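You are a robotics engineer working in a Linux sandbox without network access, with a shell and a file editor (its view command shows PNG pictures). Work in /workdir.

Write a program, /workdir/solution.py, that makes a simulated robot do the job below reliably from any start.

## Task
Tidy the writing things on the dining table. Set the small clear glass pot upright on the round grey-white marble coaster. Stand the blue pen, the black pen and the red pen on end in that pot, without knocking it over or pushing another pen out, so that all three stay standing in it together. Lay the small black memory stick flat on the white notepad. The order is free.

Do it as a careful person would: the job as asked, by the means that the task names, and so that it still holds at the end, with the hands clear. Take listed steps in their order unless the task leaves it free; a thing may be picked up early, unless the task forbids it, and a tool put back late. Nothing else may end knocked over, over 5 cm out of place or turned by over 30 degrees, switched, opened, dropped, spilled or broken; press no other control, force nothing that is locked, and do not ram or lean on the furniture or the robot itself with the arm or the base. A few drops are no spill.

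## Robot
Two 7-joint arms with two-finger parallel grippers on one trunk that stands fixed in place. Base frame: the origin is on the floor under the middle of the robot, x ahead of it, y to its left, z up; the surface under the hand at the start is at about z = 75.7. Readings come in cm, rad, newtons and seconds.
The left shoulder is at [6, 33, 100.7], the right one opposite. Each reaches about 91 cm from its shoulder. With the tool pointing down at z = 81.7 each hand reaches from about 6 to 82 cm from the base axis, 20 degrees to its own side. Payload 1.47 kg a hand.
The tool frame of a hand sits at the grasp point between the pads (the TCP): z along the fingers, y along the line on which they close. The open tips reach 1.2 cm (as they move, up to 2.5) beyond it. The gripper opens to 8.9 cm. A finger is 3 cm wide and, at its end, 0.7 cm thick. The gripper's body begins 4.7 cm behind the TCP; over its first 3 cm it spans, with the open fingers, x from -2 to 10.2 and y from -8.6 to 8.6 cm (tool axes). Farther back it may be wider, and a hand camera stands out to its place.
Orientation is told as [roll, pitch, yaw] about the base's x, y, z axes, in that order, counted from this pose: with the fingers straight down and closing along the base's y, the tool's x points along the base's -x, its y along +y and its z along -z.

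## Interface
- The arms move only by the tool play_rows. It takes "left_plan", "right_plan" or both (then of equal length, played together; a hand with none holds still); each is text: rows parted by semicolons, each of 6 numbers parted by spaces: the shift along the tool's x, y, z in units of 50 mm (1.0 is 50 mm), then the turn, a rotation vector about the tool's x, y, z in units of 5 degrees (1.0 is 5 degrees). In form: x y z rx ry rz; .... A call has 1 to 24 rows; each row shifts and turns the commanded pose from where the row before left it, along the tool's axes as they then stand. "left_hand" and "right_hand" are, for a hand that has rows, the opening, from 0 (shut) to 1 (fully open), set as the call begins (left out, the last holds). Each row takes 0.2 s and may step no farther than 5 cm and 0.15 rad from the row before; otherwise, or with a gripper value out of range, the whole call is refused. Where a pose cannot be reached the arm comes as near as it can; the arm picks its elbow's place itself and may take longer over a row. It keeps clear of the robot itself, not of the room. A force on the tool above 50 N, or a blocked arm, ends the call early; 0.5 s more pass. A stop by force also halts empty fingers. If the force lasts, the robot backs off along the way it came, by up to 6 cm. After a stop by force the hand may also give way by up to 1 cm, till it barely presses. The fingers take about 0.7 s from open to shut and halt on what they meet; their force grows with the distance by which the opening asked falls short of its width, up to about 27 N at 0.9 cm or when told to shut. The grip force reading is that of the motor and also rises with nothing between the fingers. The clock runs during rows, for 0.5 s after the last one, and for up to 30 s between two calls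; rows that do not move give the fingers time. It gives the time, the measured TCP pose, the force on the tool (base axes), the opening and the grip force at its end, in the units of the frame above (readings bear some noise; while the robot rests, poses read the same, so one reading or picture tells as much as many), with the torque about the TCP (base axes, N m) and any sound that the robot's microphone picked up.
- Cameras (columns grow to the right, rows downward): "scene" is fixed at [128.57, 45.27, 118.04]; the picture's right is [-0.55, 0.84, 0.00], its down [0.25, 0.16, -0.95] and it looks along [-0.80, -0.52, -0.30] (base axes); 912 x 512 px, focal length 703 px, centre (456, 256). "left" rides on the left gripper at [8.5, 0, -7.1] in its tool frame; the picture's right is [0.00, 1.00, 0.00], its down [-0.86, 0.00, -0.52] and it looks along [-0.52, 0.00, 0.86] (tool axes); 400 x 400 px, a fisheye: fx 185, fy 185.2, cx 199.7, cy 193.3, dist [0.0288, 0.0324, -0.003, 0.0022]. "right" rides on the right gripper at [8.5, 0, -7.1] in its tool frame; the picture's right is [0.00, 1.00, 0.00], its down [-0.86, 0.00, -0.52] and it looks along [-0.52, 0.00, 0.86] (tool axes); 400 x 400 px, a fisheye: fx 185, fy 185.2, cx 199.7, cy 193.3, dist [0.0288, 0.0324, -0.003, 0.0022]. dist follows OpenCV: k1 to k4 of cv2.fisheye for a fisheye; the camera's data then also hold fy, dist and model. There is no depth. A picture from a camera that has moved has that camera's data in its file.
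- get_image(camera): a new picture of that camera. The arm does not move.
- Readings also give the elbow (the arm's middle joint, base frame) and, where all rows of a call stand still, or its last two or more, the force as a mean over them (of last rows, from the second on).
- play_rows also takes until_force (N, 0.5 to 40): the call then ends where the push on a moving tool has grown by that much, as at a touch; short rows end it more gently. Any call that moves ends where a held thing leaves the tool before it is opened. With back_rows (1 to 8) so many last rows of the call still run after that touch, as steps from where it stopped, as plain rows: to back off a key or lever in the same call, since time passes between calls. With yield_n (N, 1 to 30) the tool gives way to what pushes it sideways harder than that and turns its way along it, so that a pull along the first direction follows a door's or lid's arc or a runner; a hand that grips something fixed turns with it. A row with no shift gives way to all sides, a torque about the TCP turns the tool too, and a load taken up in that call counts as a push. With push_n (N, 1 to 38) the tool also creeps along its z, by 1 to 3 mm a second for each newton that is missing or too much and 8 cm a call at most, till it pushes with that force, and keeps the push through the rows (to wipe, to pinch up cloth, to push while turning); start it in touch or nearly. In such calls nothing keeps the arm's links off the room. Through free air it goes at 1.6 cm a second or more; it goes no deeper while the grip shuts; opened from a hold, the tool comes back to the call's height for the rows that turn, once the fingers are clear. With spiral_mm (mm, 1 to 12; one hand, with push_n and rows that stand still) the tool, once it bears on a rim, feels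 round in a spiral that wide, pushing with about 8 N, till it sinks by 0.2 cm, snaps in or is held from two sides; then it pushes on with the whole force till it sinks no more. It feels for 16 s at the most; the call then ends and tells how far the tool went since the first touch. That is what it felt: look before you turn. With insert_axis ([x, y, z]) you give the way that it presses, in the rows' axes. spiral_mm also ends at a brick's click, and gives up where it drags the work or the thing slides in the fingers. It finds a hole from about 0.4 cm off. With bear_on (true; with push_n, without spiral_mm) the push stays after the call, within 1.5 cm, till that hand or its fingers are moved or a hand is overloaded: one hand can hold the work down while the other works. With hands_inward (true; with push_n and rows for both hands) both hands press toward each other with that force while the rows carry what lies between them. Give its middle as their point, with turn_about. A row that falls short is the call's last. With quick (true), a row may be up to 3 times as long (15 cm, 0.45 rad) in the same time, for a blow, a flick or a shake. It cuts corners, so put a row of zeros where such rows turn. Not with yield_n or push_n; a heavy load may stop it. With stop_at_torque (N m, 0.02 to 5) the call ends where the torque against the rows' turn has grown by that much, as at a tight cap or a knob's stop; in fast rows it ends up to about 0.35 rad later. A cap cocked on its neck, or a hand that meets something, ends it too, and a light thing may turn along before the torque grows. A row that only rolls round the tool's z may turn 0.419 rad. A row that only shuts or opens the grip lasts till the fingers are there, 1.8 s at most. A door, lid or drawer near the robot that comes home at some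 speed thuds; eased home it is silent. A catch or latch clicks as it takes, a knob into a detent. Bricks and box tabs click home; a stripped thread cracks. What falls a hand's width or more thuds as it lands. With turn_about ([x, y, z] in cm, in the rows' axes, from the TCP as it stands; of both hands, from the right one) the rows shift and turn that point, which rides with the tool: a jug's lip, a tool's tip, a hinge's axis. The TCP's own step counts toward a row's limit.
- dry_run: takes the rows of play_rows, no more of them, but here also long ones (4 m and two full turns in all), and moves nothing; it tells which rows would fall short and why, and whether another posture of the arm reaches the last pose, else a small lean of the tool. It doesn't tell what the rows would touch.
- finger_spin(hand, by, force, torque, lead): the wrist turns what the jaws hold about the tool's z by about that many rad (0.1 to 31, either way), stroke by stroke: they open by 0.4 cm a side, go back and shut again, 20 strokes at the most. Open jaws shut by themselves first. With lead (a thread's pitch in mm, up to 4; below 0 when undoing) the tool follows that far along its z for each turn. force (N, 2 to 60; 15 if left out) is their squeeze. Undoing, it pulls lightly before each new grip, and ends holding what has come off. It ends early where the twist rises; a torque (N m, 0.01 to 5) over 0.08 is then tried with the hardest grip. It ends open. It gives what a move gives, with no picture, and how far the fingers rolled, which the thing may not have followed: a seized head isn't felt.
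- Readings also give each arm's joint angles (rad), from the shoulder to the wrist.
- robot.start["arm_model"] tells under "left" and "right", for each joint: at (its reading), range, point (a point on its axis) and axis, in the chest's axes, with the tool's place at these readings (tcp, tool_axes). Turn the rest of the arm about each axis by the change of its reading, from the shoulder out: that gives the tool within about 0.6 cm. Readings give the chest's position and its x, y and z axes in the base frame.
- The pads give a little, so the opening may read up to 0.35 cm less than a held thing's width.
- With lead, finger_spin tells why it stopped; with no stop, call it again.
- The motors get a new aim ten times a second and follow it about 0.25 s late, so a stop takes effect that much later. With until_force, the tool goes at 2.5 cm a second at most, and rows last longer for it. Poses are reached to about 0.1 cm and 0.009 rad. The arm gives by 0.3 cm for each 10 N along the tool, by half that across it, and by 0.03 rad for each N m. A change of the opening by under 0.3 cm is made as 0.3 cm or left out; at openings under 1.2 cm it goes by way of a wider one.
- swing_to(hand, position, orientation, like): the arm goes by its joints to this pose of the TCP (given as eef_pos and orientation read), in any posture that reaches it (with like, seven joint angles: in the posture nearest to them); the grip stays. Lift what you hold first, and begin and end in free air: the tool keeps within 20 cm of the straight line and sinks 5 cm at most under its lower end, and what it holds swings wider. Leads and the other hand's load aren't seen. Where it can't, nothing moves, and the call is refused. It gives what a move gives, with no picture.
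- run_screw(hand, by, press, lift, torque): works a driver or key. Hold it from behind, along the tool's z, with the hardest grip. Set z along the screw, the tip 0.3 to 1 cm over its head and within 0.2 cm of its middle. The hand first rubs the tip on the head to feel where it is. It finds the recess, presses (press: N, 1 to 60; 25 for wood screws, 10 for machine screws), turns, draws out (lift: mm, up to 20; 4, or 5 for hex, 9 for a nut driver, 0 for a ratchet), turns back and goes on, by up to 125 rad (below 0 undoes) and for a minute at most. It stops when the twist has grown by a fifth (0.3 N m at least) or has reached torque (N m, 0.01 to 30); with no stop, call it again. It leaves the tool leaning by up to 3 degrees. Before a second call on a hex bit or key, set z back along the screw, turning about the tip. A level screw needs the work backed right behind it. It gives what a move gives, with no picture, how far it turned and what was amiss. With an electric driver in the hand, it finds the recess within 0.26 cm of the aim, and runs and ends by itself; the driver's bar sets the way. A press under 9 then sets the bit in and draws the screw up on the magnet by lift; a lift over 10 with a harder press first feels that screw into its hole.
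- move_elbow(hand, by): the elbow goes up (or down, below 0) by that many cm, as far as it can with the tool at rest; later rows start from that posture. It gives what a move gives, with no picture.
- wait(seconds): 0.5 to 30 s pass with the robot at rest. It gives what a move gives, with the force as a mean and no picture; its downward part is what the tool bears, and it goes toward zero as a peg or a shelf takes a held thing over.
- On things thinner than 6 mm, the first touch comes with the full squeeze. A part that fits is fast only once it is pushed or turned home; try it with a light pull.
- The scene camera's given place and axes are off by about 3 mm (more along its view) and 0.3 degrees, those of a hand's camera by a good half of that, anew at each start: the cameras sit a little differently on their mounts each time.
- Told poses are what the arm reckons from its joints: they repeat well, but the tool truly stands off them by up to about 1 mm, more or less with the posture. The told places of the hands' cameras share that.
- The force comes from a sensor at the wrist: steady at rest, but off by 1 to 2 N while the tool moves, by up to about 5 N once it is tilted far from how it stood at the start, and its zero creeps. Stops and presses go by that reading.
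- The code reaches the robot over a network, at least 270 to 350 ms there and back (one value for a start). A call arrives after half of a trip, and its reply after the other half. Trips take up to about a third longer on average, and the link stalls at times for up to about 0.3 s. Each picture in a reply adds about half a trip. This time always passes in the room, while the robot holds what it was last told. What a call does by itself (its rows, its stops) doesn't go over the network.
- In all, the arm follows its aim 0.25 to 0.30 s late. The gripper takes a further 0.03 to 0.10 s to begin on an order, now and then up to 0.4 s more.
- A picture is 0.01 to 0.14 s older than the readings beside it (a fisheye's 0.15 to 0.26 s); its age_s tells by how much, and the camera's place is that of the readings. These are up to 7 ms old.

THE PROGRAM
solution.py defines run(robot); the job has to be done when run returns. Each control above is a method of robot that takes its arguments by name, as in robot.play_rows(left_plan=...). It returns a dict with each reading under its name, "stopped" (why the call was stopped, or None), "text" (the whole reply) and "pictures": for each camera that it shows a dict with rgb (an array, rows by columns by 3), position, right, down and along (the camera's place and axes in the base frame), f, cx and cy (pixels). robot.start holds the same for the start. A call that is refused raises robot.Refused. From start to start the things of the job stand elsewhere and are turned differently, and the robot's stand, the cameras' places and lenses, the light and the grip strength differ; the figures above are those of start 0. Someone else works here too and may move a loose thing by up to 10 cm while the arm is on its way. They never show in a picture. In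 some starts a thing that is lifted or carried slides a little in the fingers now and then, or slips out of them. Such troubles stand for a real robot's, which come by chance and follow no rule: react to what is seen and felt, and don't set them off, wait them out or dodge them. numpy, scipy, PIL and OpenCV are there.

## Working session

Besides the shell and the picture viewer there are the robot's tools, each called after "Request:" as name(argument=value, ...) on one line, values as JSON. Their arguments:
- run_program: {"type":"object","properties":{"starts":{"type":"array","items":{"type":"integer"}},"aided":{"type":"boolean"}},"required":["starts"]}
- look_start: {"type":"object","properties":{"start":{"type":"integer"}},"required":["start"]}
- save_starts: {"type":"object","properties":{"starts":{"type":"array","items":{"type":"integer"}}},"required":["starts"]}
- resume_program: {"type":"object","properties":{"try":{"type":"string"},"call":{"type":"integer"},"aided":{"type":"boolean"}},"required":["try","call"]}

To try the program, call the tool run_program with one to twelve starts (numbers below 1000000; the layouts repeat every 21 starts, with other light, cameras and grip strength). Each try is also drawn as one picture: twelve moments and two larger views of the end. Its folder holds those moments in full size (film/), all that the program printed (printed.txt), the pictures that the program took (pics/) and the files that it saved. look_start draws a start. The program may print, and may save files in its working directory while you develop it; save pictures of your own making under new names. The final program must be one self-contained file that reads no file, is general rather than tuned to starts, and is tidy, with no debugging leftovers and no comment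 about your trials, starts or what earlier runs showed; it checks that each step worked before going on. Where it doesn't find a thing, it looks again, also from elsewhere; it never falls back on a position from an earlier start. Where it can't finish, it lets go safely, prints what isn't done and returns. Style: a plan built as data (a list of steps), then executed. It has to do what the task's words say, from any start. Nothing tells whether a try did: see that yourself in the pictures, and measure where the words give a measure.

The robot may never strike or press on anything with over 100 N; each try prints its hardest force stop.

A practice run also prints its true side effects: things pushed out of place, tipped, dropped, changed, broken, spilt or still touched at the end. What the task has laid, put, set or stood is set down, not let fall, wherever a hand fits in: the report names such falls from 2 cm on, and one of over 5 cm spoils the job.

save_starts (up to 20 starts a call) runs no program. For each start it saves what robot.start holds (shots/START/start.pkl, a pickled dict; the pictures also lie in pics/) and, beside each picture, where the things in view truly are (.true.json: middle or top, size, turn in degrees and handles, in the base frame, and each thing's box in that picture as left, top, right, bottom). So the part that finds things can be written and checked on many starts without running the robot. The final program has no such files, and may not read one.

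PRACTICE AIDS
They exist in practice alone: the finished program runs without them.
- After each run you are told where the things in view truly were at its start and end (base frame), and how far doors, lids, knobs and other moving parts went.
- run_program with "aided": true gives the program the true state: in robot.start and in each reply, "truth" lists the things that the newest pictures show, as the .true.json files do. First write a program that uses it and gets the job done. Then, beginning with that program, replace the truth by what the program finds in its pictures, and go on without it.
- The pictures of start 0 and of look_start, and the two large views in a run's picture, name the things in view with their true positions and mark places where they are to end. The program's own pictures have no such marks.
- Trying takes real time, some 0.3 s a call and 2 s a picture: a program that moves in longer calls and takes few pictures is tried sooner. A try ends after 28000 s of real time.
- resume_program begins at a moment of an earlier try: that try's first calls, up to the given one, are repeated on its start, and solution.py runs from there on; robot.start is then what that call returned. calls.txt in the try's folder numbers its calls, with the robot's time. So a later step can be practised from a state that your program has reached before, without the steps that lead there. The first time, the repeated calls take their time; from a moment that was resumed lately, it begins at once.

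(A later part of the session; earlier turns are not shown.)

```bash
cd /workdir && sed -n 1,300p parts/4_job.py
```

```text
# ---------------------------------------------------------------- the job

CAMERA_IN_TOOL = np.array([8.5, 0.0, -7.1])
CAMERA_AXIS = np.array([-0.52, 0.0, 0.854])
SURVEY_SPOTS = ((40, 26), (62, 14))  # y to each arm's own side
SEARCH_SPOTS = ((42, 8), (70, 0), (48, 24), (48, -26), (70, -26), (28, -8), (66, 26), (28, 24), (30, -32))
CARRY_HEIGHT = 3.0
RELEASE_WIDTH = 2.4
PEN_GIVES = 0.45  # a pen in the pot slides aside when brushed, which the glass does not
TRIES = 5


@dataclass
class Grasp:
    """A grip, relative to the thing: the tool's point `hold` comes to the thing's point `anchor`."""
    turn: float
    tilt: float
    width: float
    anchor: tuple
    hold: tuple
    grip_width: float
    cost: float = 0.0

    def pose(self, place):
        frame = tool_frame(place.heading + self.turn, self.tilt)
        return place.point(*self.anchor) - frame @ self.hold, frame


@dataclass
class Hold:
    """What an arm has in its fingers, and the pose of the tool in which it took it."""
    name: str
    arm: Arm
    grasp: Grasp
    origin: Place
    position: np.ndarray
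    frame: np.ndarray


def pinch(turn, tilt, width, behind, aside, grip_width, cost):
    """A grip on a flat thing, with the fingertips' lowest edge on the table, `behind` the thing's middle."""
    anchor = -behind * bearing(turn) + aside * bearing(turn + 90.0)
    return Grasp(turn, tilt, width, tuple(anchor), (-FINGER_HALF_WIDTH, 0, finger_reach(width)), grip_width, cost)


def grasps_for(name):
    """All the grips that are worth trying on a thing; the cheaper the better."""
    if name == "pot":
        return [Grasp(turn, tilt, FULL_OPENING, (0, 0, POT_HEIGHT - 2.1), (0, 0, 0), 2 * POT_RADIUS, tilt / 25)
                for turn in range(0, 360, 20) for tilt in (0, 15, 30, 50)]
    if name == "stick":
        across = [(turn, 4.2, STICK_WIDTH, 0.0) for turn in (0, 180)]
        lengthwise = [(turn, 7.3, STICK_LENGTH, 0.3) for turn in (90, 270)]
        return [pinch(turn, tilt, width, behind, 0, grip_width, cost + tilt / 60)
                for turn, width, grip_width, cost in across + lengthwise
                for tilt, behind in ((0, 1.5), (15, 0.85), (25, 0.45), (35, 0.2), (45, 0.0), (55, -0.2))]
    ends = ((0, PEN_LENGTH / 2 - 0.5, 0.0), (0, PEN_LENGTH / 2 - 1.5, 0.6), (180, PEN_LENGTH / 2 - PEN_CONE, 1.2))
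    jaws = ((3.0, 0.0, 0.0), (2.1, 0.0, 0.4), (2.4, 0.35, 0.5), (2.4, -0.35, 0.5))
    return [pinch(turn, tilt, width, behind, aside, 2 * PEN_RADIUS, end_cost + jaw_cost + tilt_cost)
            for turn, behind, end_cost in ends for width, aside, jaw_cost in jaws
            for tilt, tilt_cost in ((10, 0.0), (20, 0.4), (0, 0.5), (30, 1.5))]


def viewpoints(eye, target, cost=0.0):
    """Ways to hold a hand's camera at a point so that it has the target well in view."""
    sight, ways = (target - eye) / np.linalg.norm(target - eye), []
    for heading in range(0, 360, 30):
        for tilt in (-45, -30, 0, 12, 28, 55, 75):
            frame = tool_frame(heading, tilt)
            off_axis = math.degrees(math.acos(min(sight @ frame @ CAMERA_AXIS, 1)))
            if off_axis < 36 and sight @ frame[:, 0] > -0.62:
                ways.append(Way(frame, [eye - frame @ CAMERA_IN_TOOL], cost + max(off_axis - 20, 0) / 30))
    return ways


def has_moved(name, before, after, distance):
    turned = abs(wrapped(after.heading - before.heading)) if name in PENS + ("stick",) else 0.0
    return level_distance(before.foot, after.foot) > distance or turned > 10 * distance


def at_height(point, height):
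    return np.array([point[0], point[1], height])


class Job:
    """What is known of the table, and the things that the robot can do there."""

    def __init__(self, robot):
        self.rig = Rig(robot)
        self.places = {}  # things that rest on the table, the coaster or the notepad
        self.potted = {}  # pens that stand in the pot, measured from its foot
        self.lost = {}  # where things were last known to be
        self.parked = {}  # the posture in which each arm waits
        self.hold = None
        self.eyes = Eyes(self.places)

    # ---- choosing and making moves

    def potted_spheres(self):
        pot = self.places.get("pot")
        return np.vstack([NO_SPHERES] + [rod.moved(pot.foot).spheres() for rod in self.potted.values() if pot])

    def obstacles(self, arm, without=(), other_parked=False):
        other = self.rig.other(arm)
        spheres = self.rig.spheres_to_avoid(other, self.parked.get(other) if other_parked else None)
        places = {name: place for name, place in self.places.items() if name not in without}
        return Obstacles(places, spheres if "pot" in without else np.vstack([spheres, self.potted_spheres()]))

    def rank(self, ways, arms, without=(), from_here=False):
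        """The ways that one of the arms can follow without touching anything, the best first."""
        ranked = []
        for arm in arms:
            obstacles, free = self.obstacles(arm, without, other_parked=not from_here), []
            for way in ways:
                legs = [np.linspace(a, b, 2 + int(np.linalg.norm(b - a) / 1.5))
                        for a, b in zip(way.points, way.points[1:] or way.points)]
                spheres = placed(hand_spheres(way.width), np.vstack(legs) + 0.3 * UP, way.frame)
                gap = obstacles.gaps(spheres).min()
                if gap > 0.05 and (spheres[..., 2] - spheres[..., 3])[:, PLATE_SPHERES:].min() > TABLE:
                    free.append(replace(way, cost=way.cost + 2 * max(0.8 - gap, 0)))
            ranked += arm.rate(free, obstacles, from_here)
        return sorted(ranked, key=lambda way: way.cost)

    def travel(self, arm, joints):
        route = arm.route(joints, self.obstacles(arm))
        for posture in route or ():
            arm.swing(posture)
        return route is not None

    def begin(self, ways, purpose, make_room=True):
        """Bring an arm to the beginning of the best way that it can get to, the other arm being parked."""
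        for way in ways[:10]:
            if make_room:
                self.park(self.rig.other(way.arm))
            if self.travel(way.arm, way.joints):
                return way
        raise Trouble(f"no clear way to {purpose}")

    def park(self, arm):
        """Bring an arm to its own side of the table, from where its camera watches the other hand."""
        if arm in self.parked and np.linalg.norm(arm.chain.forward(self.parked[arm])[0][0] - arm.position) < 2:
            return
        middle = self.places["coaster"].foot if "coaster" in self.places else np.array([55.0, 0.0, TABLE])
        ways = [way for x in (52, 44, 36) for y in (44, 36)
                for way in viewpoints(np.array([x, y * arm.outward, TABLE + 27]), middle + 10 * UP, (52 - x) / 16)]
        ways = [way for way in ways if way.points[0][1] * arm.outward > 31 and way.points[0][2] > TABLE + 22]
        self.parked[arm] = self.begin(self.rank(ways, [arm]), f"park the {arm.side} arm", make_room=False).joints

    # ---- looking

    def look_down_on(self, spot, height=23.0):
        """A picture from above a spot, or from as near to that as an arm can come."""
        spot = at_height(spot, TABLE)
        ways = [way for back, up in ((0, 0), (5, 0), (10, 4), (18, 8))
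                for way in viewpoints(spot + (-back, 0, height + up), spot, back / 4)]
        ways = self.rank(ways, self.rig.arms)
        ways.sort(key=lambda way: way.cost + 0.01 * np.linalg.norm(way.arm.position - spot))
        return self.begin(ways, "look at the table").arm.look()

    def both_views(self, arm):
        return [arm.look(), self.rig.other(arm).look()]

    def survey(self):
        """Look over the whole table with both hand cameras, and note where everything is."""
        views = [arm.view(self.rig.reading["pictures"][arm.side]) for arm in self.rig.arms]
        self.eyes.note_bowl(views)
        for arm in self.rig.arms:
            for x, y in SURVEY_SPOTS:
                spot = np.array([x, y * arm.outward, TABLE])
                ways = self.rank(viewpoints(spot + 32 * UP, spot), [arm])
                if any(self.travel(arm, way.joints) for way in ways):
                    views.append(arm.look())
            self.park(arm)
        self.eyes.note_all(views)

    def observe(self, name, views, reach=14.0):
        """Look for a thing round its last place; note and return where it is, or None."""
        seen = self.eyes.find(name, views, self.places[name].foot, reach)
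        if seen:
            self.places[name] = seen
        return seen

    def forget(self, name):
        self.lost[name] = self.places.pop(name).foot

    def known(self, name):
        """Where a thing is. If that isn't known, it is looked for: first where it was, then all over the table."""
        if name not in self.places:
            for spot in ([self.lost[name]] if name in self.lost else []) + list(SEARCH_SPOTS):
                seen = self.eyes.find(name, [self.look_down_on(spot, 26.0)], spot, 28.0)
                if seen:
                    self.places[name] = seen
                    break
            else:
                raise Trouble(f"the {name} is nowhere to be seen")
        return self.places[name]

    def inspect(self, name, target):
        """Look at a target and at what should be on it or in it."""
        if target == "pot":
            name, target = "pot", "coaster"
        view = self.look_down_on(self.known(target).foot)
        for each in (target, name):
            seen = self.eyes.find(each, [view], self.places[target].foot, 16.0)
            if seen:
                self.places[each] = seen
            elif each in self.places and level_distance(self.places[each].foot, view.position) < 16:
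                self.forget(each)
                self.known(each)
                view = self.look_down_on(self.places[each].foot)
        if name == "pot" and "pot" in self.places:
            self.count_pens([view])

    def count_pens(self, views):
        """Note how the pens stand in the pot."""
        pot = self.places["pot"]
        for name in PENS:
            rod = None if name in self.places else self.eyes.find_potted(name, views)
            if rod:
                self.potted[name] = rod.moved(-pot.foot)
            elif self.potted.pop(name, None):
                self.lost[name] = pot.foot

    def is_at(self, name, target):
        if target == "pot":
            return name in self.potted
        if name not in self.places or target not in self.places:
            return False
        return outside(target, self.places[target], self.places[name].foot) < -3.3

    # ---- taking and letting go

    def take(self, name, ways_for):
        """Come down on a thing in stages, looking each time, and grip it."""
        stages = (11.0, 7.0, 4.5) if name == "pot" else (9.0, 5.0, 2.3)
        for _ in range(TRIES):
            aim = self.known(name)
            way = self.begin(ways_for(aim, stages[0]), f"take the {name}")
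            arm, grasp = way.arm, way.detail
            for next_height in stages[1:] + (None,):
                seen = self.observe(name, [arm.look()])
                if not seen or has_moved(name, aim, seen, 1.5 if next_height == stages[1] else 0.7):
                    break
                aim = seen
                point, frame = grasp.pose(aim)
                if next_height is None:
                    if self.close_on(arm, name, grasp):
                        self.hold = Hold(name, arm, grasp, aim, arm.position, arm.frame)
                        self.forget(name)
                        return self.hold
                elif not arm.feel(point + next_height * UP, frame, force=6.0, opening=grasp.width):
                    break
            arm.rise(grasp.pose(aim)[0][2] + stages[0] - arm.position[2])
            if not seen:
                self.forget(name)
        raise Trouble(f"could not get hold of the {name}")

    def close_on(self, arm, name, grasp):
        """Go down the last bit by touch and shut the fingers; tell whether they hold the thing."""
        point, frame = grasp.pose(self.places[name])
        if level_distance(point, arm.position) > 0.25:
            arm.slide(at_height(point, arm.position[2]), frame=frame)
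        arm.feel(point if name == "pot" else point - 0.6 * UP, frame)
        if arm.position[2] - point[2] > 0.45:
            return False
        growth = (finger_reach(grasp.grip_width) - finger_reach(grasp.width)) * -frame[2, 2]
        if name != "pot" and growth > 0.15:
            arm.slide(arm.position + (growth + 0.05) * UP)
        arm.grip(0.0)
        if abs(arm.width - grasp.grip_width) < 0.45:
            return True
        arm.grip(grasp.width)
        return False

    def check_hold(self):
        """Raise trouble if the thing has left the fingers; it is then to be looked for under the hand."""
        hold = self.hold
        if hold.arm.width < min(hold.grasp.grip_width - 0.5, 4.0):
            self.lost[hold.name] = hold.arm.position
            hold.arm.load, self.hold = NO_SPHERES, None
            raise Trouble(f"the {hold.name} slipped out of the fingers")

    def let_go(self, opening):
        arm = self.hold.arm
        arm.grip(opening)
        self.lost[self.hold.name] = arm.position
        arm.load, self.hold = NO_SPHERES, None

    def put_back(self):
        """Set what is held down where it was taken."""
        hold = self.hold
        arm = hold.arm
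        if hold.name in PENS:
            arm.rise(TABLE + 24 - arm.position[2])
            way = Way(hold.frame, [hold.position + 15 * UP, hold.position], width=hold.grasp.width)
            self.begin(arm.rate([way], self.obstacles(arm)), f"put the {hold.name} back")
        else:
            high = max(arm.position[2], hold.position[2] + CARRY_HEIGHT)
            arm.slide(at_height(arm.position, high), at_height(hold.position, high))
```

```bash
cd /workdir && sed -n 300,560p parts/4_job.py; cat dev/aided_eyes.py dev/logger.py
```

```text
            arm.slide(at_height(arm.position, high), at_height(hold.position, high))
        arm.feel(hold.position - 0.6 * UP)
        self.let_go(hold.grasp.width)

    def recover(self):
        """After trouble: free the fingers and lift both hands off the table."""
        if self.hold:
            try:
                self.check_hold()
                self.put_back()
            except Trouble as trouble:
                print(trouble)
        if self.hold:
            self.hold.arm.feel(at_height(self.hold.arm.position, TABLE))
            self.let_go(self.hold.grasp.width)
        for arm in self.rig.arms:
            arm.rise(TABLE + 14 - arm.position[2])

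    # ---- the stick and the pot

    def spots_for(self, name, target):
        """Points where a thing may be put, each with its cost: on the target, or else on the table nearer to it."""
        place, height = self.places[target], SHAPES[target][0][3]
        steps = [(0, 0)] + ([(a, b) for a in (-5, 5) for b in (-2.5, 2.5)] if target == "notepad" else [])
        spots = [(place.point(a, b, height), math.hypot(a, b) / 5) for a, b in steps]
        if name in self.places:
            grid = np.array([(x, y, TABLE) for x in range(40, 65, 4) for y in range(-12, 13, 4)])
            room = np.min([outside(each, self.places[each], grid) for each in self.places], 0)
            spots.append((grid[room.argmax()], 20.0))
        return spots

    def put(self, name, target):
        """Take a thing and set it down on a flat target, carrying it low and level."""
        def ways_for(place, hover):
            ways, pens = [], self.potted_spheres()
            for grasp in grasps_for(name):
                point, frame = grasp.pose(place)
                hand = placed(hand_spheres(grasp.width), point + np.arange(0, hover, 1.5)[:, None] * UP, frame)
                if len(pens) and sphere_gaps(hand, pens).min() < 0.2:
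                    continue
                for spot, cost in self.spots_for(name, target):
                    end, high = point + spot - place.foot, TABLE + CARRY_HEIGHT + point[2] - place.foot[2]
                    points = [point + hover * UP, point, at_height(point, high), at_height(end, high), end,
                              end + hover * UP]
                    ways.append(Way(frame, points, grasp.cost + cost, grasp.width, grasp))
            ways = self.rank(ways, self.rig.arms, without=(name,))
            goals[:] = ways
            return ways

        goals = []
        self.known(target)
        hold = self.take(name, ways_for)
        arm, offset = hold.arm, hold.position - hold.origin.foot
        way = next(way for way in goals if way.arm is arm and way.detail is hold.grasp)
        spot = way.points[4] - way.points[1] + hold.origin.foot
        self.carry(spot, target if spot[2] > TABLE + 0.4 else None, offset)
        self.let_go(hold.grasp.width)
        self.places[name] = Place(at_height(arm.position - offset, spot[2]), hold.origin.heading)
        arm.rise(9.0)

    def carry(self, spot, target, offset):
        """Carry what is held to a spot in short legs, watching it and the target, and lower it until it rests.

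        The offset leads from the thing's foot to the TCP. A pot that slides down in the fingers could
        shove the coaster, so one leg ends where the pot has only just come over the coaster's edge.
        """
        arm, name = self.hold.arm, self.hold.name
        arm.slide(at_height(arm.position, TABLE + CARRY_HEIGHT + offset[2]), step=1.0)
        for _ in range(4 * TRIES):
            self.check_hold()
            distance = level_distance(arm.position - offset, spot)
            view = arm.look()
            sag = self.eyes.find_sag(view, arm.position - offset) if name == "pot" else 0.0
            if sag > 0.4:
                offset = offset + sag * UP
                arm.rise(sag)
            if target and distance < 8:
                before = self.places[target].foot
                if not self.observe(target, [view, self.rig.other(arm).look()], 12.0):
                    self.forget(target)
                    raise Trouble(f"the {target} is no longer where it was")
                spot = spot + self.places[target].foot - before
                distance = level_distance(arm.position - offset, spot)
            if distance < 1.0:
                touched = not arm.feel(spot + offset - 0.7 * UP)
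                self.check_hold()
                if not touched:
                    raise Trouble(f"the {name} did not come to rest")
                return
            leg = distance if name != "pot" or distance < 7.5 else min(distance - 6.7, 14.0)
            over = at_height(spot + offset, arm.position[2])
            if not self.rank([Way(arm.frame, [arm.position, over, spot + offset], width=arm.width)], [arm],
                             from_here=True):
                raise Trouble(f"no clear way to set the {name} down")
            arm.slide(arm.position + (over - arm.position) * leg / distance, step=2.0)
        raise Trouble(f"the {name} did not get there")

    # ---- the pens

    def ways_into_pot(self, held, headings):
        """Ways to lower a held pen (a Rod in tool axes) into the pot, leaning away from the hand.

        Let go there, it tips against the far side of the rim. For each heading of that lean, its lower
        end goes where pen and fingers keep farthest from the glass and the other pens: down to the
        floor if there is room, or else to a little above it.
        """
        floor, depth = self.places["pot"].point(up=POT_FLOOR), POT_HEIGHT - POT_FLOOR
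        rim = np.column_stack([floor + depth * UP + 2.65 * bearing(np.arange(0, 360, 6.0)), np.full(60, 0.25)])
        others = np.vstack([rim, self.potted_spheres() - [0, 0, 0, PEN_GIVES]])
        tilt_in_hand = math.degrees(math.atan2(-held.axis[2], -held.axis[0]))
        grid = np.arange(-2.0, 2.1, 0.2)
        steps = np.array([(a, b) for a in grid for b in grid if math.hypot(a, b) < 2.1 and a < 0.6])
        shortfalls = np.arange(5) * 0.5
        ways = []
        for heading in headings:
            for lean in (10.0, 18.0):
                frame = tool_frame(heading + 180, lean + tilt_in_hand - 90)
                axis = frame @ held.axis
                tcps = floor + steps @ [bearing(heading), bearing(heading + 90.0)] - frame @ held.end
                pen = placed(held.spheres(), tcps, frame)
                wall = np.where(pen[..., 2] < floor[2] + depth, POT_INSIDE - level_distance(pen, floor) - PEN_RADIUS, 9)
                gaps = np.minimum(wall, sphere_gaps(pen, others))
                fingers = placed(hand_spheres(RELEASE_WIDTH)[:FINGER_SPHERES], tcps[:, None] + np.outer((0, 2, 4), axis), frame)
                gaps = np.minimum(gaps, sphere_gaps(fingers, others).min((1, 2))[:, None])
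                room = np.minimum.accumulate(gaps[:, ::-1], axis=1)[:, :-6:-1]
                worth = np.minimum(room, 0.8) - 0.12 * shortfalls - 0.05 * steps[:, :1] - 0.03 * np.abs(steps[:, 1:])
                best, short = np.unravel_index(worth.argmax(), worth.shape)
                if room[best, short] > 0.1:
                    spread = sum(abs(wrapped(heading - heading_of(rod.axis))) for rod in self.potted.values())
                    cost = -6 * worth[best, short] + (spread / 200 if self.potted else abs(wrapped(heading)) / 60)
                    points = [tcps[best] + along * axis for along in (13.0, depth + 1.5, shortfalls[short])]
                    ways.append(Way(frame, points, cost, RELEASE_WIDTH, (heading, lean, room[best, short], shortfalls[short])))
        return ways

    def stand(self, name, target):
        """Pinch a pen near one end, turn it upright, lower it into the pot and let it lean there."""
        def ways_for(place, hover):
            poses = [(grasp, *grasp.pose(place)) for grasp in grasps_for(name)]
            ways = [Way(frame, [point + hover * UP, point], grasp.cost, grasp.width, grasp)
                    for grasp, point, frame in poses]
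            return self.rank(ways, self.rig.arms, without=(name,)) or self.rank(ways, self.rig.arms, without=PENS)

        self.known(target)
        hold = self.take(name, ways_for)
        arm, sense = hold.arm, 1 if hold.grasp.turn == 0 else -1
        near, far = ((hold.origin.point(sense * half, up=PEN_RADIUS) - arm.position) @ arm.frame * [1, 0, 1]
                     for half in (-PEN_LENGTH / 2, PEN_LENGTH / 2))
        held = Rod(far, (near - far) / np.linalg.norm(near - far), sense > 0)
        arm.rise(9.0)
        for _ in range(3):
            self.check_hold()
            held = self.eyes.find_held(name, self.both_views(arm), held, arm.position, arm.frame)
            arm.load = held.spheres(9)
            ways = self.rank(self.ways_into_pot(held, range(-180, 180, 15)), [arm], without=(target,))
            inserted, held = self.insert(self.begin(ways, f"bring the {name} to the pot"), held)
            if inserted:
                self.let_go(RELEASE_WIDTH)
                back = arm.position - 3 * arm.frame[:, 2] + 1.5 * UP
                arm.slide(back, back + 8 * UP, step=1.5)
                return
        raise Trouble(f"the {name} would not go into the pot")

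    def insert(self, way, held):
        """Lower the held pen in two stages, aiming anew before each. Tells whether it is in, and how it is held."""
        arm, name, start = way.arm, self.hold.name, self.places["pot"]
        for stage in (1, 2):
            self.check_hold()
            views = self.both_views(arm)
            held = self.eyes.find_held(name, views, held, arm.position, arm.frame)
            pot = self.observe("pot", views, 12.0)
            if has_moved("pot", start, pot, 1.5) if pot else stage == 2:
                self.forget("pot")
                raise Trouble("the pot is no longer where it was")
            ways = [each for each in self.ways_into_pot(held, [way.detail[0]]) if each.detail[1] == way.detail[1]]
            if not ways or np.linalg.norm(ways[0].frame - arm.frame) > 0.35 or not self.rank(ways, [arm], ("pot",), True):
                break
            aim = ways[0]
            print(name, arm.side, aim.detail)
            axis = aim.frame @ held.axis
            in_line = aim.points[2] + axis * max((arm.position - aim.points[2]) @ axis, (aim.points[1] - aim.points[2]) @ axis)
            if np.linalg.norm(in_line - arm.position) > 0.3:
                arm.slide(in_line, frame=aim.frame, step=1.0)
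            if stage == 1:
                if not arm.feel(aim.points[1], aim.frame, force=2.0):
                    break
                continue
            if arm.feel(aim.points[2] + 1.5 * axis, aim.frame, force=1.5, step=0.4):
                arm.feel(aim.points[2] - 0.5 * axis, force=1.5, step=0.2)
            self.check_hold()
            if (arm.position + arm.frame @ held.end)[2] < self.places["pot"].foot[2] + POT_FLOOR + 2.8:
                return True, held
        self.check_hold()
        axis = arm.frame @ held.axis
        arm.slide(arm.position + axis * max((way.points[0] - arm.position) @ axis, 0.0), step=1.0)
        return False, held


@dataclass
class Step:
    """One line of the plan: an action that brings a thing onto or into a target, once another step is done."""
    action: object
    thing: str
    target: str
    after: "Step" = None


def make_plan(job):
    """The stick and the pot go first; then the pens, those nearest to the pot while it is still empty."""
    def distance_to_coaster(pen):
        if pen not in job.places or "coaster" not in job.places:
            return math.inf
        return level_distance(job.places[pen].foot, job.places["coaster"].foot)

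    pot = Step(job.put, "pot", "coaster")
    pens = [Step(job.stand, pen, "pot", after=pot) for pen in sorted(PENS, key=distance_to_coaster)]
    return [Step(job.put, "stick", "notepad"), pot, *pens]


def attempt(job, action, *arguments):
    """Do something; after trouble, say so and get the hands free. Tells whether it went without trouble."""
    try:
        action(*arguments)
        return True
    except Trouble as trouble:
        print(trouble)
    try:
        job.recover()
    except Trouble as trouble:
        print(trouble)
    return False


def carry_out(job, plan):
    """Work through the plan, looking at each result, until a last look shows all of it done."""
    def is_done(step):
        return job.is_at(step.thing, step.target)

    for _ in range(3):
        for step in plan:
            for _ in range(3):
                if is_done(step) or step.after and not is_done(step.after):
                    break
                attempt(job, step.action, step.thing, step.target)
                attempt(job, job.inspect, step.thing, step.target)
        attempt(job, job.inspect, plan[0].thing, plan[0].target)
        if all(map(is_done, plan)):
            break
    return [step for step in plan if not is_done(step)]


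def run(robot):
    job = Job(robot)
    attempt(job, job.survey)
    undone = carry_out(job, make_plan(job))
    for arm in job.rig.arms:
        attempt(job, job.park, arm)
    for step in undone:
        print(f"Not done: the {step.thing} is not {'in' if step.target == 'pot' else 'on'} the {step.target}.")
    if not undone:
        print("All done.")

# ---- development stand-in for the vision: reads the truth
class View:
    def __init__(self, picture, robot_spheres): self.position=np.array(picture['position']); picture['robot']=robot_spheres
NAMES={'yoghurt pot':'pot','marble coaster':'coaster','memory stick':'stick','notepad':'notepad','fruit bowl':'bowl'}
TRUTH={}
def note_truth(reply):
    if 'truth' not in reply: return
    pens=[t for t in reply['truth'] if t['name']=='pen']
    for t in reply['truth']:
        if t['name'] in NAMES: TRUTH[NAMES[t['name']]]=t
    if len(pens)==3:
        for n,t in zip(PENS,pens): TRUTH[n]=t
def true_rod(t):
    h=t['foot_top_z'][1]-t['foot_top_z'][0]
    e=np.radians(np.arange(0,85,0.25)); e=e[np.argmin(np.abs(12*np.sin(e)+1.3*np.cos(e)-h))]
    if abs(np.degrees(e)-t['tilt'])<3 or h>11.85 and t['tilt']>70: e=np.radians(t['tilt'])
    d=bearing(float(t['yaw']))*np.cos(e)-UP*np.sin(e)
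    return Rod(np.array(t['centre'])+6*d,-d)
class Eyes:
    def __init__(self, places): self.places=places
    def note_bowl(self, views):
        t=TRUTH['stick']; p=Place(np.array([*t['centre'][:2],TABLE]),t['yaw']+90.)
        self.places['bowl']=Place(p.point(-9.3,54.7))
    def note_all(self, views):
        for n in ('stick','notepad','coaster','pot')+PENS: self.places[n]=self.find(n,views,None,None)
    def find(self, name, views, near, reach):
        t=TRUTH[name]
        if name in PENS and t['foot_top_z'][1]>80: return None
        return Place(np.array([*t['centre'][:2],t['foot_top_z'][0]]),float(t['yaw'])+(90 if name=='notepad' else 0) if name not in('pot','coaster') else 0.)
    def find_sag(self, view, foot):
        sag=foot[2]-TRUTH['pot']['foot_top_z'][0]
        if sag>0.2: print('   sag',round(sag,2))
        return sag
    def find_held(self, name, views, held, position, frame):
        t=TRUTH[name]; r=true_rod(t); e=frame.T@(r.end-position); a=frame.T@r.axis
        if a@held.axis<-0.3: e,a=e+12*a,-a
        if np.linalg.norm(e-held.end)>0.4: print('   held',name,'expected',held.end.round(2),held.axis.round(2),'true',e.round(2),a.round(2))
        return Rod(e*[1,0,1],a*[1,0,1]/np.linalg.norm(a*[1,0,1]),held.tip_down)
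    def find_potted(self, name, views):
        r=true_rod(TRUTH[name]); f=self.places['pot'].point(up=POT_FLOOR)
        print('   potted',name,'end',(r.end-f).round(2),'lean',round(math.degrees(math.acos(r.axis[2]))),'heading',round(heading_of(r.axis)),TRUTH[name]['tilt'],TRUTH[name]['foot_top_z'])
        return r if level_distance(r.end,f)<3.5 and r.axis[2]>0.5 else None

# ---- development logger
import pickle, time, traceback, sys
class Logged:
    def __init__(self, robot):
        self.r=robot; self.start=robot.start; self.Refused=robot.Refused; self.log=[]; self.last=robot.start; self.n=0; self.seen={}
        self.note(robot.start)
    def note(self, r):
        if 'note_truth' in globals(): note_truth(r)
    def __getattr__(self, name):
        def call(**k):
            f=sys._getframe(1); names=[]
            while f and len(names)<7:
                if f.f_code.co_name not in ('call','follow','attempt','carry_out','<genexpr>','run','real_run','<module>'): names.append(f.f_code.co_name)
                if 'name' in f.f_locals and isinstance(f.f_locals['name'],str) and f.f_code.co_name in('take','put','stand','known','inspect'): names[-1]+=':'+f.f_locals['name'].replace(' pen','')
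                if f.f_code.co_name=='run': break
                f=f.f_back
            tag='<'.join(names[:5]); self.n+=1
            try: r=getattr(self.r,name)(**k)
            except self.Refused as e:
                print('  REFUSED',name,tag,e,{a:np.round(b,2).tolist() if isinstance(b,list) else b for a,b in k.items()},'from',self.last[k.get('hand','left')+'_joint angles']); raise
            self.note(r)
            if name=='get_image':
                self.log.append((tag,k['camera'],r,self.last)); print(f'  #{self.n} pic{len(self.log)-1} {k["camera"]} {tag}')
            elif name!='dry_run':
                self.last=r; h=k.get('hand') or ('left' if 'left_plan' in k else 'right')
                like=f" dq {np.abs(np.array(k['like'])-r[h+'_joint angles']).max():.2f} q {np.round(k['like'],2).tolist()}" if 'like' in k else f" q {np.round(r[h+'_joint angles'],2).tolist()}"+(f" dq {np.abs(sys._getframe(3).f_locals['joints']-r[h+'_joint angles']).max():.2f}" if sys._getframe(3).f_code.co_name=='swing' else '') if tag.startswith('swing') else ''
                print(f'  #{self.n} t{r["time"]} {h[0]} {tag} {r[h+"_eef_pos"]} w{r[h+"_gripper_width"]} F{r[h+"_contact_force"]}{like}'+(' STOP '+r['stopped'][:110] if r['stopped'] else '')+(' SOUND '+str([l for l in r['text'].split('\n') if 'sound' in l.lower() or 'heard' in l.lower()]) if 'sound' in r['text'].lower() or 'heard' in r['text'].lower() else ''))
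            if 'truth' in r:
                for i,t in enumerate(r['truth']):
                    key=(t['name'],[u['name'] for u in r['truth'][:i]].count(t['name'])); old=self.seen.get(key)
                    if old and (np.abs(np.array(old['centre'])-t['centre']).max()>0.25 or abs(old['tilt']-t['tilt'])>2):
                        extra=''
                        if name!='get_image' and name!='dry_run':
                            R=Rotation.from_euler('xyz',r[h+'_orientation']).as_matrix()@TOOL_DOWN; d=R.T@(np.array(t['centre'])-r[h+'_eef_pos'])
                            if np.linalg.norm(d)<9: extra=f' in tool {d.round(2)}'
                        print('        *',key,t['centre'],t['yaw'],t['tilt'],t['foot_top_z'],extra); self.seen[key]=t
                    if not old: self.seen[key]=t
            return r
        return call
real_run=run
def run(robot):
    L=Logged(robot)
    try: real_run(L)
    finally:
        print('cpu',time.process_time())
        if getattr(robot,'mock',False) is not True: pickle.dump([('start',c,robot.start,robot.start) for c in ('left','right') if c in robot.start.get('pictures',{})]+L.log,open('log.pkl','wb'))
```

```bash
cd /workdir && ls runs runs/009* | head -60; for d in runs/009_*; do echo == $d; grep -vE '^\s+#|^\s+\*' $d/printed.txt | uniq -c | head -24 | cut -c1-200; done
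```

```text
runs:
003_start0
004_start0
005_start0
006_start0
007_start0
007_start1
007_start2
007_start3
008_start0
009_start10
009_start11
009_start12
009_start13
009_start14
009_start18
009_start4
009_start5
009_start6
009_start7
009_start8
009_start9

runs/009_start10:
calls.txt
film
film.png
log.pkl
pics
printed.txt
solution.py

runs/009_start11:
calls.txt
film
film.png
log.pkl
pics
printed.txt
solution.py

runs/009_start12:
calls.txt
film
film.png
log.pkl
pics
printed.txt
solution.py

runs/009_start13:
calls.txt
film
film.png
log.pkl
pics
printed.txt
solution.py

runs/009_start14:
== runs/009_start10
      1 black pen right (0, 18.0, np.float64(0.8199593469062221), np.float64(0.0))
      1 black pen right (0, 18.0, np.float64(0.819959346906215), np.float64(0.0))
      1    potted black pen end [-2.26 -0.08  0.07] lean 33 heading 5 57 [77.1, 87.9]
      1 the blue pen slipped out of the fingers
      1    potted blue pen end [ -6.72 -22.48  -1.2 ] lean 90 heading -175 0 [75.7, 76.8]
      1    potted black pen end [-2.26 -0.08  0.07] lean 33 heading 5 57 [77.1, 87.9]
      1 blue pen left (15, 10.0, np.float64(0.5454683403539631), np.float64(0.0))
      1 blue pen left (15, 10.0, np.float64(0.5454683403553151), np.float64(0.0))
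      1    potted blue pen end [-1.98 -1.2   0.05] lean 29 heading 8 61 [77.2, 88.3]
      1    potted black pen end [-2.23 -0.11  0.07] lean 33 heading 9 57 [77.2, 87.9]
      2 red pen right (0, 10.0, np.float64(0.3472995988313219), np.float64(0.0))
      1    potted blue pen end [-1.98 -0.97  0.  ] lean 30 heading 7 60 [77.1, 88.1]
      1    potted black pen end [-1.01  0.09 -0.02] lean 23 heading 10 67 [77.1, 88.6]
      1    potted red pen end [-2.12  0.52 -0.03] lean 25 heading 25 68 [77.1, 88.5]
      1 All done.
      1 cpu 8.615699807
== runs/009_start11
      1 the black pen slipped out of the fingers
      1    potted black pen end [-16.44  21.73  -1.2 ] lean 90 heading -81 0 [75.7, 76.8]
      1 the black pen slipped out of the fingers
      1    potted black pen end [-16.44  22.03  -1.2 ] lean 90 heading -81 0 [75.7, 76.8]
      1    held black pen expected [9.94 0.   4.02] [-0.99  0.   -0.17] true [9.77 0.05 4.8 ] [-0.97  0.   -0.24]
      2 black pen left (0, 18.0, np.float64(0.819959346906215), np.float64(0.0))
      1    potted black pen end [-2.27  0.16  0.07] lean 33 heading -1 57 [77.2, 87.9]
      1    held red pen expected [9.88 0.   4.  ] [-0.98 -0.   -0.18] true [9.69 0.02 4.88] [-0.97 -0.   -0.26]
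      1 no clear way to bring the red pen to the pot
      1 no clear way to put the red pen back
     39 no clear way to park the left arm
      1 Not done: the red pen is not in the pot.
      1 Not done: the blue pen is not in the pot.
      1 cpu 32.398110302
== runs/009_start12
      2 red pen left (15, 18.0, np.float64(0.8199593469062245), np.float64(0.0))
      1    potted red pen end [-2.11 -0.36 -0.02] lean 32 heading 16 67 [77.1, 88.0]
      2 black pen right (15, 10.0, np.float64(0.5776346129893433), np.float64(0.0))
      1    potted black pen end [-2.09 -0.91  0.1 ] lean 30 heading 4 60 [77.1, 88.2]
      1    potted red pen end [-2.18  0.23  0.01] lean 32 heading 3 58 [77.1, 87.9]
      2 blue pen left (15, 10.0, np.float64(0.34848941428275393), np.float64(0.0))
      1    potted blue pen end [-1.44  1.3  -0.12] lean 23 heading 0 67 [77.1, 88.5]
      1    potted black pen end [-1.83 -1.1   0.01] lean 26 heading 0 64 [77.2, 88.5]
      1    potted red pen end [-2.17  0.    0.07] lean 33 heading 0 57 [77.2, 87.8]
      1 All done.
      1 cpu 7.936546455
== runs/009_start13
      1 blue pen right (0, 18.0, np.float64(0.819959346906215), np.float64(0.0))
      1 blue pen right (0, 18.0, np.float64(0.8199593469062221), np.float64(0.0))
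      1    potted blue pen end [-2.27 -0.01  0.07] lean 33 heading 2 57 [77.1, 87.8]
      2 black pen right (0, 10.0, np.float64(0.5425244979134525), np.float64(0.0))
      1    potted blue pen end [-2.36  0.12  0.07] lean 33 heading 5 57 [77.1, 87.9]
      1    potted black pen end [-1.71 -1.14 -0.15] lean 27 heading 5 63 [77.1, 88.2]
      2 red pen right (0, 10.0, np.float64(0.3615080758795739), np.float64(0.0))
      1    potted blue pen end [-1.04  0.31  0.02] lean 24 heading 2 66 [77.2, 88.6]
      1    potted black pen end [-2.05 -0.9   0.03] lean 31 heading 0 63 [77.1, 88.1]
      1    potted red pen end [-1.87  0.62 -0.12] lean 23 heading 22 67 [77.1, 88.5]
      1 All done.
      1 cpu 7.710045898
== runs/009_start14
      1 red pen left (30, 18.0, np.float64(0.819959346906219), np.float64(0.0))
      1 red pen left (30, 18.0, np.float64(0.8199593469062181), np.float64(0.0))
      1    potted red pen end [-1.86 -1.28  0.07] lean 33 heading 29 57 [77.2, 87.9]
      1 black pen right (0, 10.0, np.float64(0.549181869468476), np.float64(0.5))
      1 black pen right (0, 10.0, np.float64(0.549181869469993), np.float64(0.5))
      1    potted black pen end [-2.29 -0.55  0.03] lean 31 heading 35 83 [77.1, 88.1]
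      1    potted red pen end [-1.64 -1.72  0.07] lean 33 heading 36 57 [77.1, 87.9]
      1 blue pen right (30, 10.0, np.float64(0.31824898099695065), np.float64(0.0))
      1 blue pen right (30, 10.0, np.float64(0.3182489809960114), np.float64(0.0))
      1    potted blue pen end [-0.17 -2.17 -0.  ] lean 21 heading 43 69 [77.2, 88.8]
      1    potted black pen end [-2.2  -0.48 -0.03] lean 29 heading 35 86 [77.1, 88.2]
      1    potted red pen end [-1.64 -1.62  0.07] lean 33 heading 36 57 [77.1, 87.9]
      1 All done.
      1 cpu 8.146136674
== runs/009_start18
      1 the right arm was stopped on its way
      1 the red pen slipped out of the fingers
      1    potted red pen end [ 1.6 10.2 -1.2] lean 90 heading 150 0 [75.7, 76.8]
      2 red pen right (-30, 18.0, np.float64(0.819959346906219), np.float64(0.0))
      1    potted red pen end [-1.88  0.95 -0.04] lean 31 heading -30 59 [77.1, 88.0]
      1 blue pen right (-30, 10.0, np.float64(0.5425244979134525), np.float64(0.0))
      1 blue pen right (-30, 10.0, np.float64(0.542524497912775), np.float64(0.0))
      1    potted blue pen end [-0.98  1.78 -0.05] lean 27 heading -33 63 [77.1, 88.3]
      1    potted red pen end [-1.95  0.89  0.06] lean 31 heading -31 59 [77.1, 88.0]
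      1 black pen left (-30, 10.0, np.float64(0.36150807588035705), np.float64(0.0))
      1 black pen left (-30, 10.0, np.float64(0.3615080758795739), np.float64(0.0))
      1    potted blue pen end [-1.23  1.84  0.05] lean 27 heading -27 63 [77.1, 88.4]
      1    potted black pen end [-2.1  -0.43  0.01] lean 26 heading -24 64 [77.2, 88.5]
      1    potted red pen end [-2.06  0.88  0.07] lean 33 heading -25 57 [77.1, 87.9]
      1 All done.
      1 cpu 9.818286353
== runs/009_start4
      2 red pen left (0, 18.0, np.float64(0.8199593469062221), np.float64(0.0))
      1    potted red pen end [-2.04 -0.15  0.03] lean 31 heading -1 63 [77.1, 88.1]
      2 black pen right (0, 10.0, np.float64(0.5311893349530674), np.float64(0.0))
      1    potted black pen end [-2.16  0.43  0.  ] lean 30 heading 9 60 [77.1, 88.1]
      1    potted red pen end [-2.04 -0.7   0.01] lean 32 heading 9 58 [77.1, 87.9]
      1    held blue pen expected [ 8.78 -0.    2.03] [-1.  0. -0.] true [8.44 0.02 3.98] [-0.94 -0.01 -0.34]
      1    held blue pen expected [ 8.43 -0.    3.98] [-0.94 -0.   -0.34] true [5.8  0.04 7.08] [-0.5  -0.   -0.87]
      1    held blue pen expected [5.84 0.   7.12] [-0.5  -0.   -0.87] true [-1.72 -0.01  5.9 ] [ 0.77 -0.   -0.64]
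      1 the blue pen would not go into the pot
      1    potted blue pen end [-20.21 -33.64  -1.2 ] lean 90 heading 10 0 [75.7, 76.8]
      1    potted black pen end [-2.16  0.43  0.  ] lean 30 heading 9 60 [77.1, 88.1]
      1    potted red pen end [-2.04 -0.7   0.01] lean 32 heading 9 58 [77.1, 87.9]
      1    held blue pen expected [8.74 0.   2.  ] [-1. -0.  0.] true [ 8.38 -0.05  4.  ] [-0.94 -0.   -0.34]
      1    held blue pen expected [ 8.35 -0.    3.99] [-0.94 -0.   -0.34] true [ 5.86 -0.02  7.14] [-0.51  0.01 -0.86]
      1    held blue pen expected [ 5.85 -0.    7.15] [-0.51  0.   -0.86] true [-1.77 -0.03  5.85] [ 0.76 -0.   -0.65]
      1 the blue pen would not go into the pot
      1    potted blue pen end [-20.31 -33.64  -1.2 ] lean 90 heading 10 0 [75.7, 76.8]
      1    potted black pen end [-2.16  0.43  0.  ] lean 30 heading 9 60 [77.1, 88.1]
      1    potted red pen end [-2.04 -0.7   0.01] lean 32 heading 9 58 [77.1, 87.9]
      1    held blue pen expected [ 8.77 -0.    1.92] [-1.  0.  0.] true [ 8.36 -0.05  3.94] [-0.95  0.   -0.32]
      1    held blue pen expected [ 8.37 -0.    3.94] [-0.95  0.   -0.32] true [ 5.94 -0.01  6.98] [-0.53  0.   -0.85]
      1    held blue pen expected [ 5.95 -0.    6.99] [-0.53  0.   -0.85] true [-1.5   0.03  6.26] [ 0.7   0.   -0.71]
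      1 the blue pen would not go into the pot
      1    potted blue pen end [-20.31 -33.84  -1.2 ] lean 90 heading 10 0 [75.7, 76.8]
== runs/009_start5
      1    held red pen expected [ 9.95 -0.    3.96] [-0.99  0.   -0.17] true [9.99 0.04 4.66] [-0.98 -0.   -0.22]
      1 red pen right (0, 18.0, np.float64(0.8199593469062221), np.float64(0.0))
      1 red pen right (0, 18.0, np.float64(0.819959346906215), np.float64(0.0))
      1    potted red pen end [-2.18 -0.26  0.01] lean 32 heading 1 58 [77.1, 88.0]
      2 black pen left (-30, 10.0, np.float64(0.48621633072331183), np.float64(0.0))
      1    potted black pen end [-1.35  1.72 -0.05] lean 22 heading -8 72 [77.1, 88.7]
      1    potted red pen end [-2.22 -0.87  0.07] lean 33 heading 10 57 [77.1, 87.9]
      1    held blue pen expected [9.95 0.   3.97] [-0.98 -0.   -0.18] true [10.02 -0.03  4.44] [-0.98 -0.   -0.21]
      1 blue pen right (15, 10.0, np.float64(0.4862163307233094), np.float64(0.0))
      1 blue pen right (15, 10.0, np.float64(0.4862163307233107), np.float64(0.0))
      1    potted blue pen end [-1.85  0.6  -0.07] lean 19 heading 0 71 [77.1, 88.8]
      1    potted black pen end [-1.4   1.59  0.01] lean 24 heading -7 73 [77.1, 88.6]
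      1    potted red pen end [-2.15 -0.84  0.01] lean 32 heading 8 58 [77.2, 87.9]
      1 All done.
      1 cpu 7.818509237
== runs/009_start6
      1 red pen left (0, 18.0, np.float64(0.819959346906215), np.float64(0.0))
      1 red pen left (0, 18.0, np.float64(0.8199593469062221), np.float64(0.0))
      1    potted red pen end [-2.14 -0.14  0.03] lean 31 heading -3 63 [77.1, 88.1]
      2 black pen left (0, 10.0, np.float64(0.61643033206779), np.float64(0.0))
      1    potted black pen end [-2.11  0.7   0.  ] lean 28 heading 4 62 [77.2, 88.3]
      1    potted red pen end [-2.26 -0.43  0.07] lean 33 heading 4 57 [77.2, 87.9]
      1 blue pen right (0, 10.0, np.float64(0.36150807588114), np.float64(0.0))
      1 blue pen right (0, 10.0, np.float64(0.3615080758795739), np.float64(0.0))
      1    potted blue pen end [-1.32 -1.65 -0.06] lean 22 heading 9 68 [77.1, 88.7]
      1    potted black pen end [-2.11  0.8   0.  ] lean 28 heading 4 62 [77.2, 88.3]
      1    potted red pen end [-2.26 -0.33  0.07] lean 33 heading 4 57 [77.2, 87.9]
      1 All done.
      1 cpu 7.750627907
== runs/009_start7
      1 the black pen slipped out of the fingers
      1    potted black pen end [-13.79  11.04  -1.2 ] lean 90 heading -170 0 [75.7, 76.8]
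      1 black pen right (0, 18.0, np.float64(0.819959346906215), np.float64(0.0))
      1 black pen right (0, 18.0, np.float64(0.8199593469062221), np.float64(0.0))
      1    potted black pen end [-2.27  0.09  0.07] lean 33 heading 2 57 [77.1, 87.8]
      1    held red pen expected [ 9.91 -0.    3.94] [-0.99  0.   -0.17] true [ 9.75 -0.06  4.5 ] [-0.97  0.   -0.22]
      2 red pen right (0, 10.0, np.float64(0.542524497912775), np.float64(0.0))
      1    potted black pen end [-2.34  0.1   0.07] lean 33 heading 7 57 [77.1, 87.9]
      1    potted red pen end [-1.8  -1.14 -0.1 ] lean 28 heading 7 62 [77.1, 88.1]
      2 blue pen right (0, 10.0, np.float64(0.34816213276974417), np.float64(0.0))
      1    potted blue pen end [-1.42  1.25  0.86] lean 8 heading 10 82 [78.1, 90.2]
      1    potted black pen end [-2.18  0.3   0.01] lean 32 heading 0 58 [77.2, 87.9]
      1    potted red pen end [-1.93 -1.1   0.07] lean 29 heading 0 64 [77.1, 88.2]
      1 All done.
      1 cpu 8.706312627
== runs/009_start8
      1 black pen left (0, 18.0, np.float64(0.8199593469062221), np.float64(0.0))
      1 black pen left (0, 18.0, np.float64(0.819959346906215), np.float64(0.0))
      1    potted black pen end [-2.27  0.19  0.07] lean 33 heading 2 57 [77.1, 87.8]
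      1    held blue pen expected [8.67 0.   3.8 ] [-0.99 -0.   -0.17] true [8.1  0.04 5.73] [-0.87 -0.01 -0.5 ]
      1    held blue pen expected [ 8.1  -0.    5.74] [-0.87 -0.   -0.5 ] true [ 4.99 -0.07  8.4 ] [-0.35  0.   -0.94]
      1    held blue pen expected [ 4.98 -0.    8.38] [-0.35  0.   -0.94] true [-2.39  0.01  5.79] [ 0.86 -0.01 -0.5 ]
      1 the blue pen would not go into the pot
      1    potted blue pen end [-13.37 -33.33  -1.2 ] lean 90 heading 6 0 [75.7, 76.8]
      1    potted black pen end [-2.27  0.19  0.07] lean 33 heading 2 57 [77.1, 87.8]
      1    held blue pen expected [8.79 0.   2.01] [-1. -0.  0.] true [ 8.5  -0.02  3.95] [-0.94 -0.   -0.34]
      1    held blue pen expected [ 8.61 -0.    4.  ] [-0.94  0.   -0.34] true [ 5.96 -0.13  7.17] [-0.51  0.   -0.86]
      1    held blue pen expected [ 5.93 -0.    7.14] [-0.51  0.   -0.86] true [-1.73  0.08  5.96] [ 0.76 -0.01 -0.65]
      1 the blue pen would not go into the pot
      1    potted blue pen end [-21.49 -31.01  -1.2 ] lean 90 heading 3 0 [75.7, 76.8]
      1    potted black pen end [-2.27  0.19  0.07] lean 33 heading 2 57 [77.1, 87.8]
      1    held blue pen expected [8.86 0.   2.12] [-1. -0.  0.] true [8.54 0.01 4.03] [-0.94 -0.   -0.34]
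      1    held blue pen expected [ 8.58 -0.    4.04] [-0.94  0.   -0.34] true [ 5.94 -0.04  7.13] [-0.5   0.   -0.87]
      1    held blue pen expected [ 5.94 -0.    7.13] [-0.5   0.   -0.86] true [-1.75 -0.01  5.92] [ 0.76  0.   -0.65]
      1 the blue pen would not go into the pot
      1    potted blue pen end [-21.59 -31.21  -1.2 ] lean 90 heading 3 0 [75.7, 76.8]
      1    potted black pen end [-2.27  0.19  0.07] lean 33 heading 2 57 [77.1, 87.8]
      2 red pen left (15, 10.0, np.float64(0.6187611080316202), np.float64(0.0))
      1    potted blue pen end [-21.59 -31.21  -1.2 ] lean 90 heading 3 0 [75.7, 76.8]
      1    potted black pen end [-2.34  0.15  0.07] lean 33 heading 8 57 [77.2, 87.9]
== runs/009_start9
      1 red pen left (0, 18.0, np.float64(0.8199593469062221), np.float64(0.0))
      1 red pen left (0, 18.0, np.float64(0.819959346906215), np.float64(0.0))
      1    potted red pen end [-2.08 -0.1   0.01] lean 32 heading 0 58 [77.1, 87.9]
      1    held black pen expected [8.79 0.   3.82] [-0.98  0.   -0.18] true [8.09 0.14 5.67] [-0.87  0.01 -0.5 ]
      1    held black pen expected [8.06 0.   5.68] [-0.86  0.   -0.5 ] true [4.95 0.09 8.36] [-0.34  0.01 -0.94]
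      1    held black pen expected [4.93 0.   8.34] [-0.34  0.   -0.94] true [-2.39  0.05  5.71] [ 0.87  0.   -0.5 ]
      1 the black pen would not go into the pot
      1 no clear way to put the black pen back
      1    potted black pen end [ 0.79 12.34 -1.2 ] lean 90 heading -10 90 [75.7, 76.8]
      1    potted red pen end [-2.17 -0.1   0.07] lean 33 heading 0 57 [77.2, 87.9]
      1    held black pen expected [ 8.78 -0.    3.77] [-0.98 -0.   -0.17] true [8.57 0.07 4.75] [-0.94  0.   -0.34]
      1 black pen right (-15, 10.0, np.float64(0.5454683403546392), np.float64(0.0))
      1    held black pen expected [8.57 0.   4.75] [-0.94  0.   -0.34] true [6.81 0.05 7.4 ] [-0.64  0.   -0.77]
      1    held black pen expected [6.78 0.   7.4 ] [-0.64  0.   -0.77] true [0.74 0.01 8.35] [ 0.36  0.   -0.93]
      1    held black pen expected [0.82 0.   8.31] [ 0.36  0.   -0.93] true [-3.08 -0.01  1.57] [ 0.98 -0.01  0.2 ]
      1 the black pen would not go into the pot
      1    potted black pen end [ 0.87 12.24 -1.2 ] lean 90 heading -9 90 [75.7, 76.8]
      1    potted red pen end [-2.17 -0.1   0.07] lean 33 heading 0 57 [77.2, 87.9]
      1    held black pen expected [ 8.8  -0.    3.82] [-0.98  0.   -0.17] true [8.54 0.14 4.67] [-0.94  0.   -0.34]
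      1 black pen right (-15, 10.0, np.float64(0.545468340355991), np.float64(0.0))
      1    held black pen expected [8.54 0.   4.67] [-0.94  0.   -0.34] true [6.7  0.14 7.29] [-0.64 -0.01 -0.77]
      1    held black pen expected [6.64 0.   7.31] [-0.63 -0.   -0.77] true [ 0.81 -0.01  8.34] [ 0.36  0.01 -0.93]
      1    held black pen expected [0.79 0.   8.33] [ 0.36  0.   -0.93] true [-3.01 -0.03  1.69] [ 0.98 -0.    0.2 ]
      1 the black pen would not go into the pot
```

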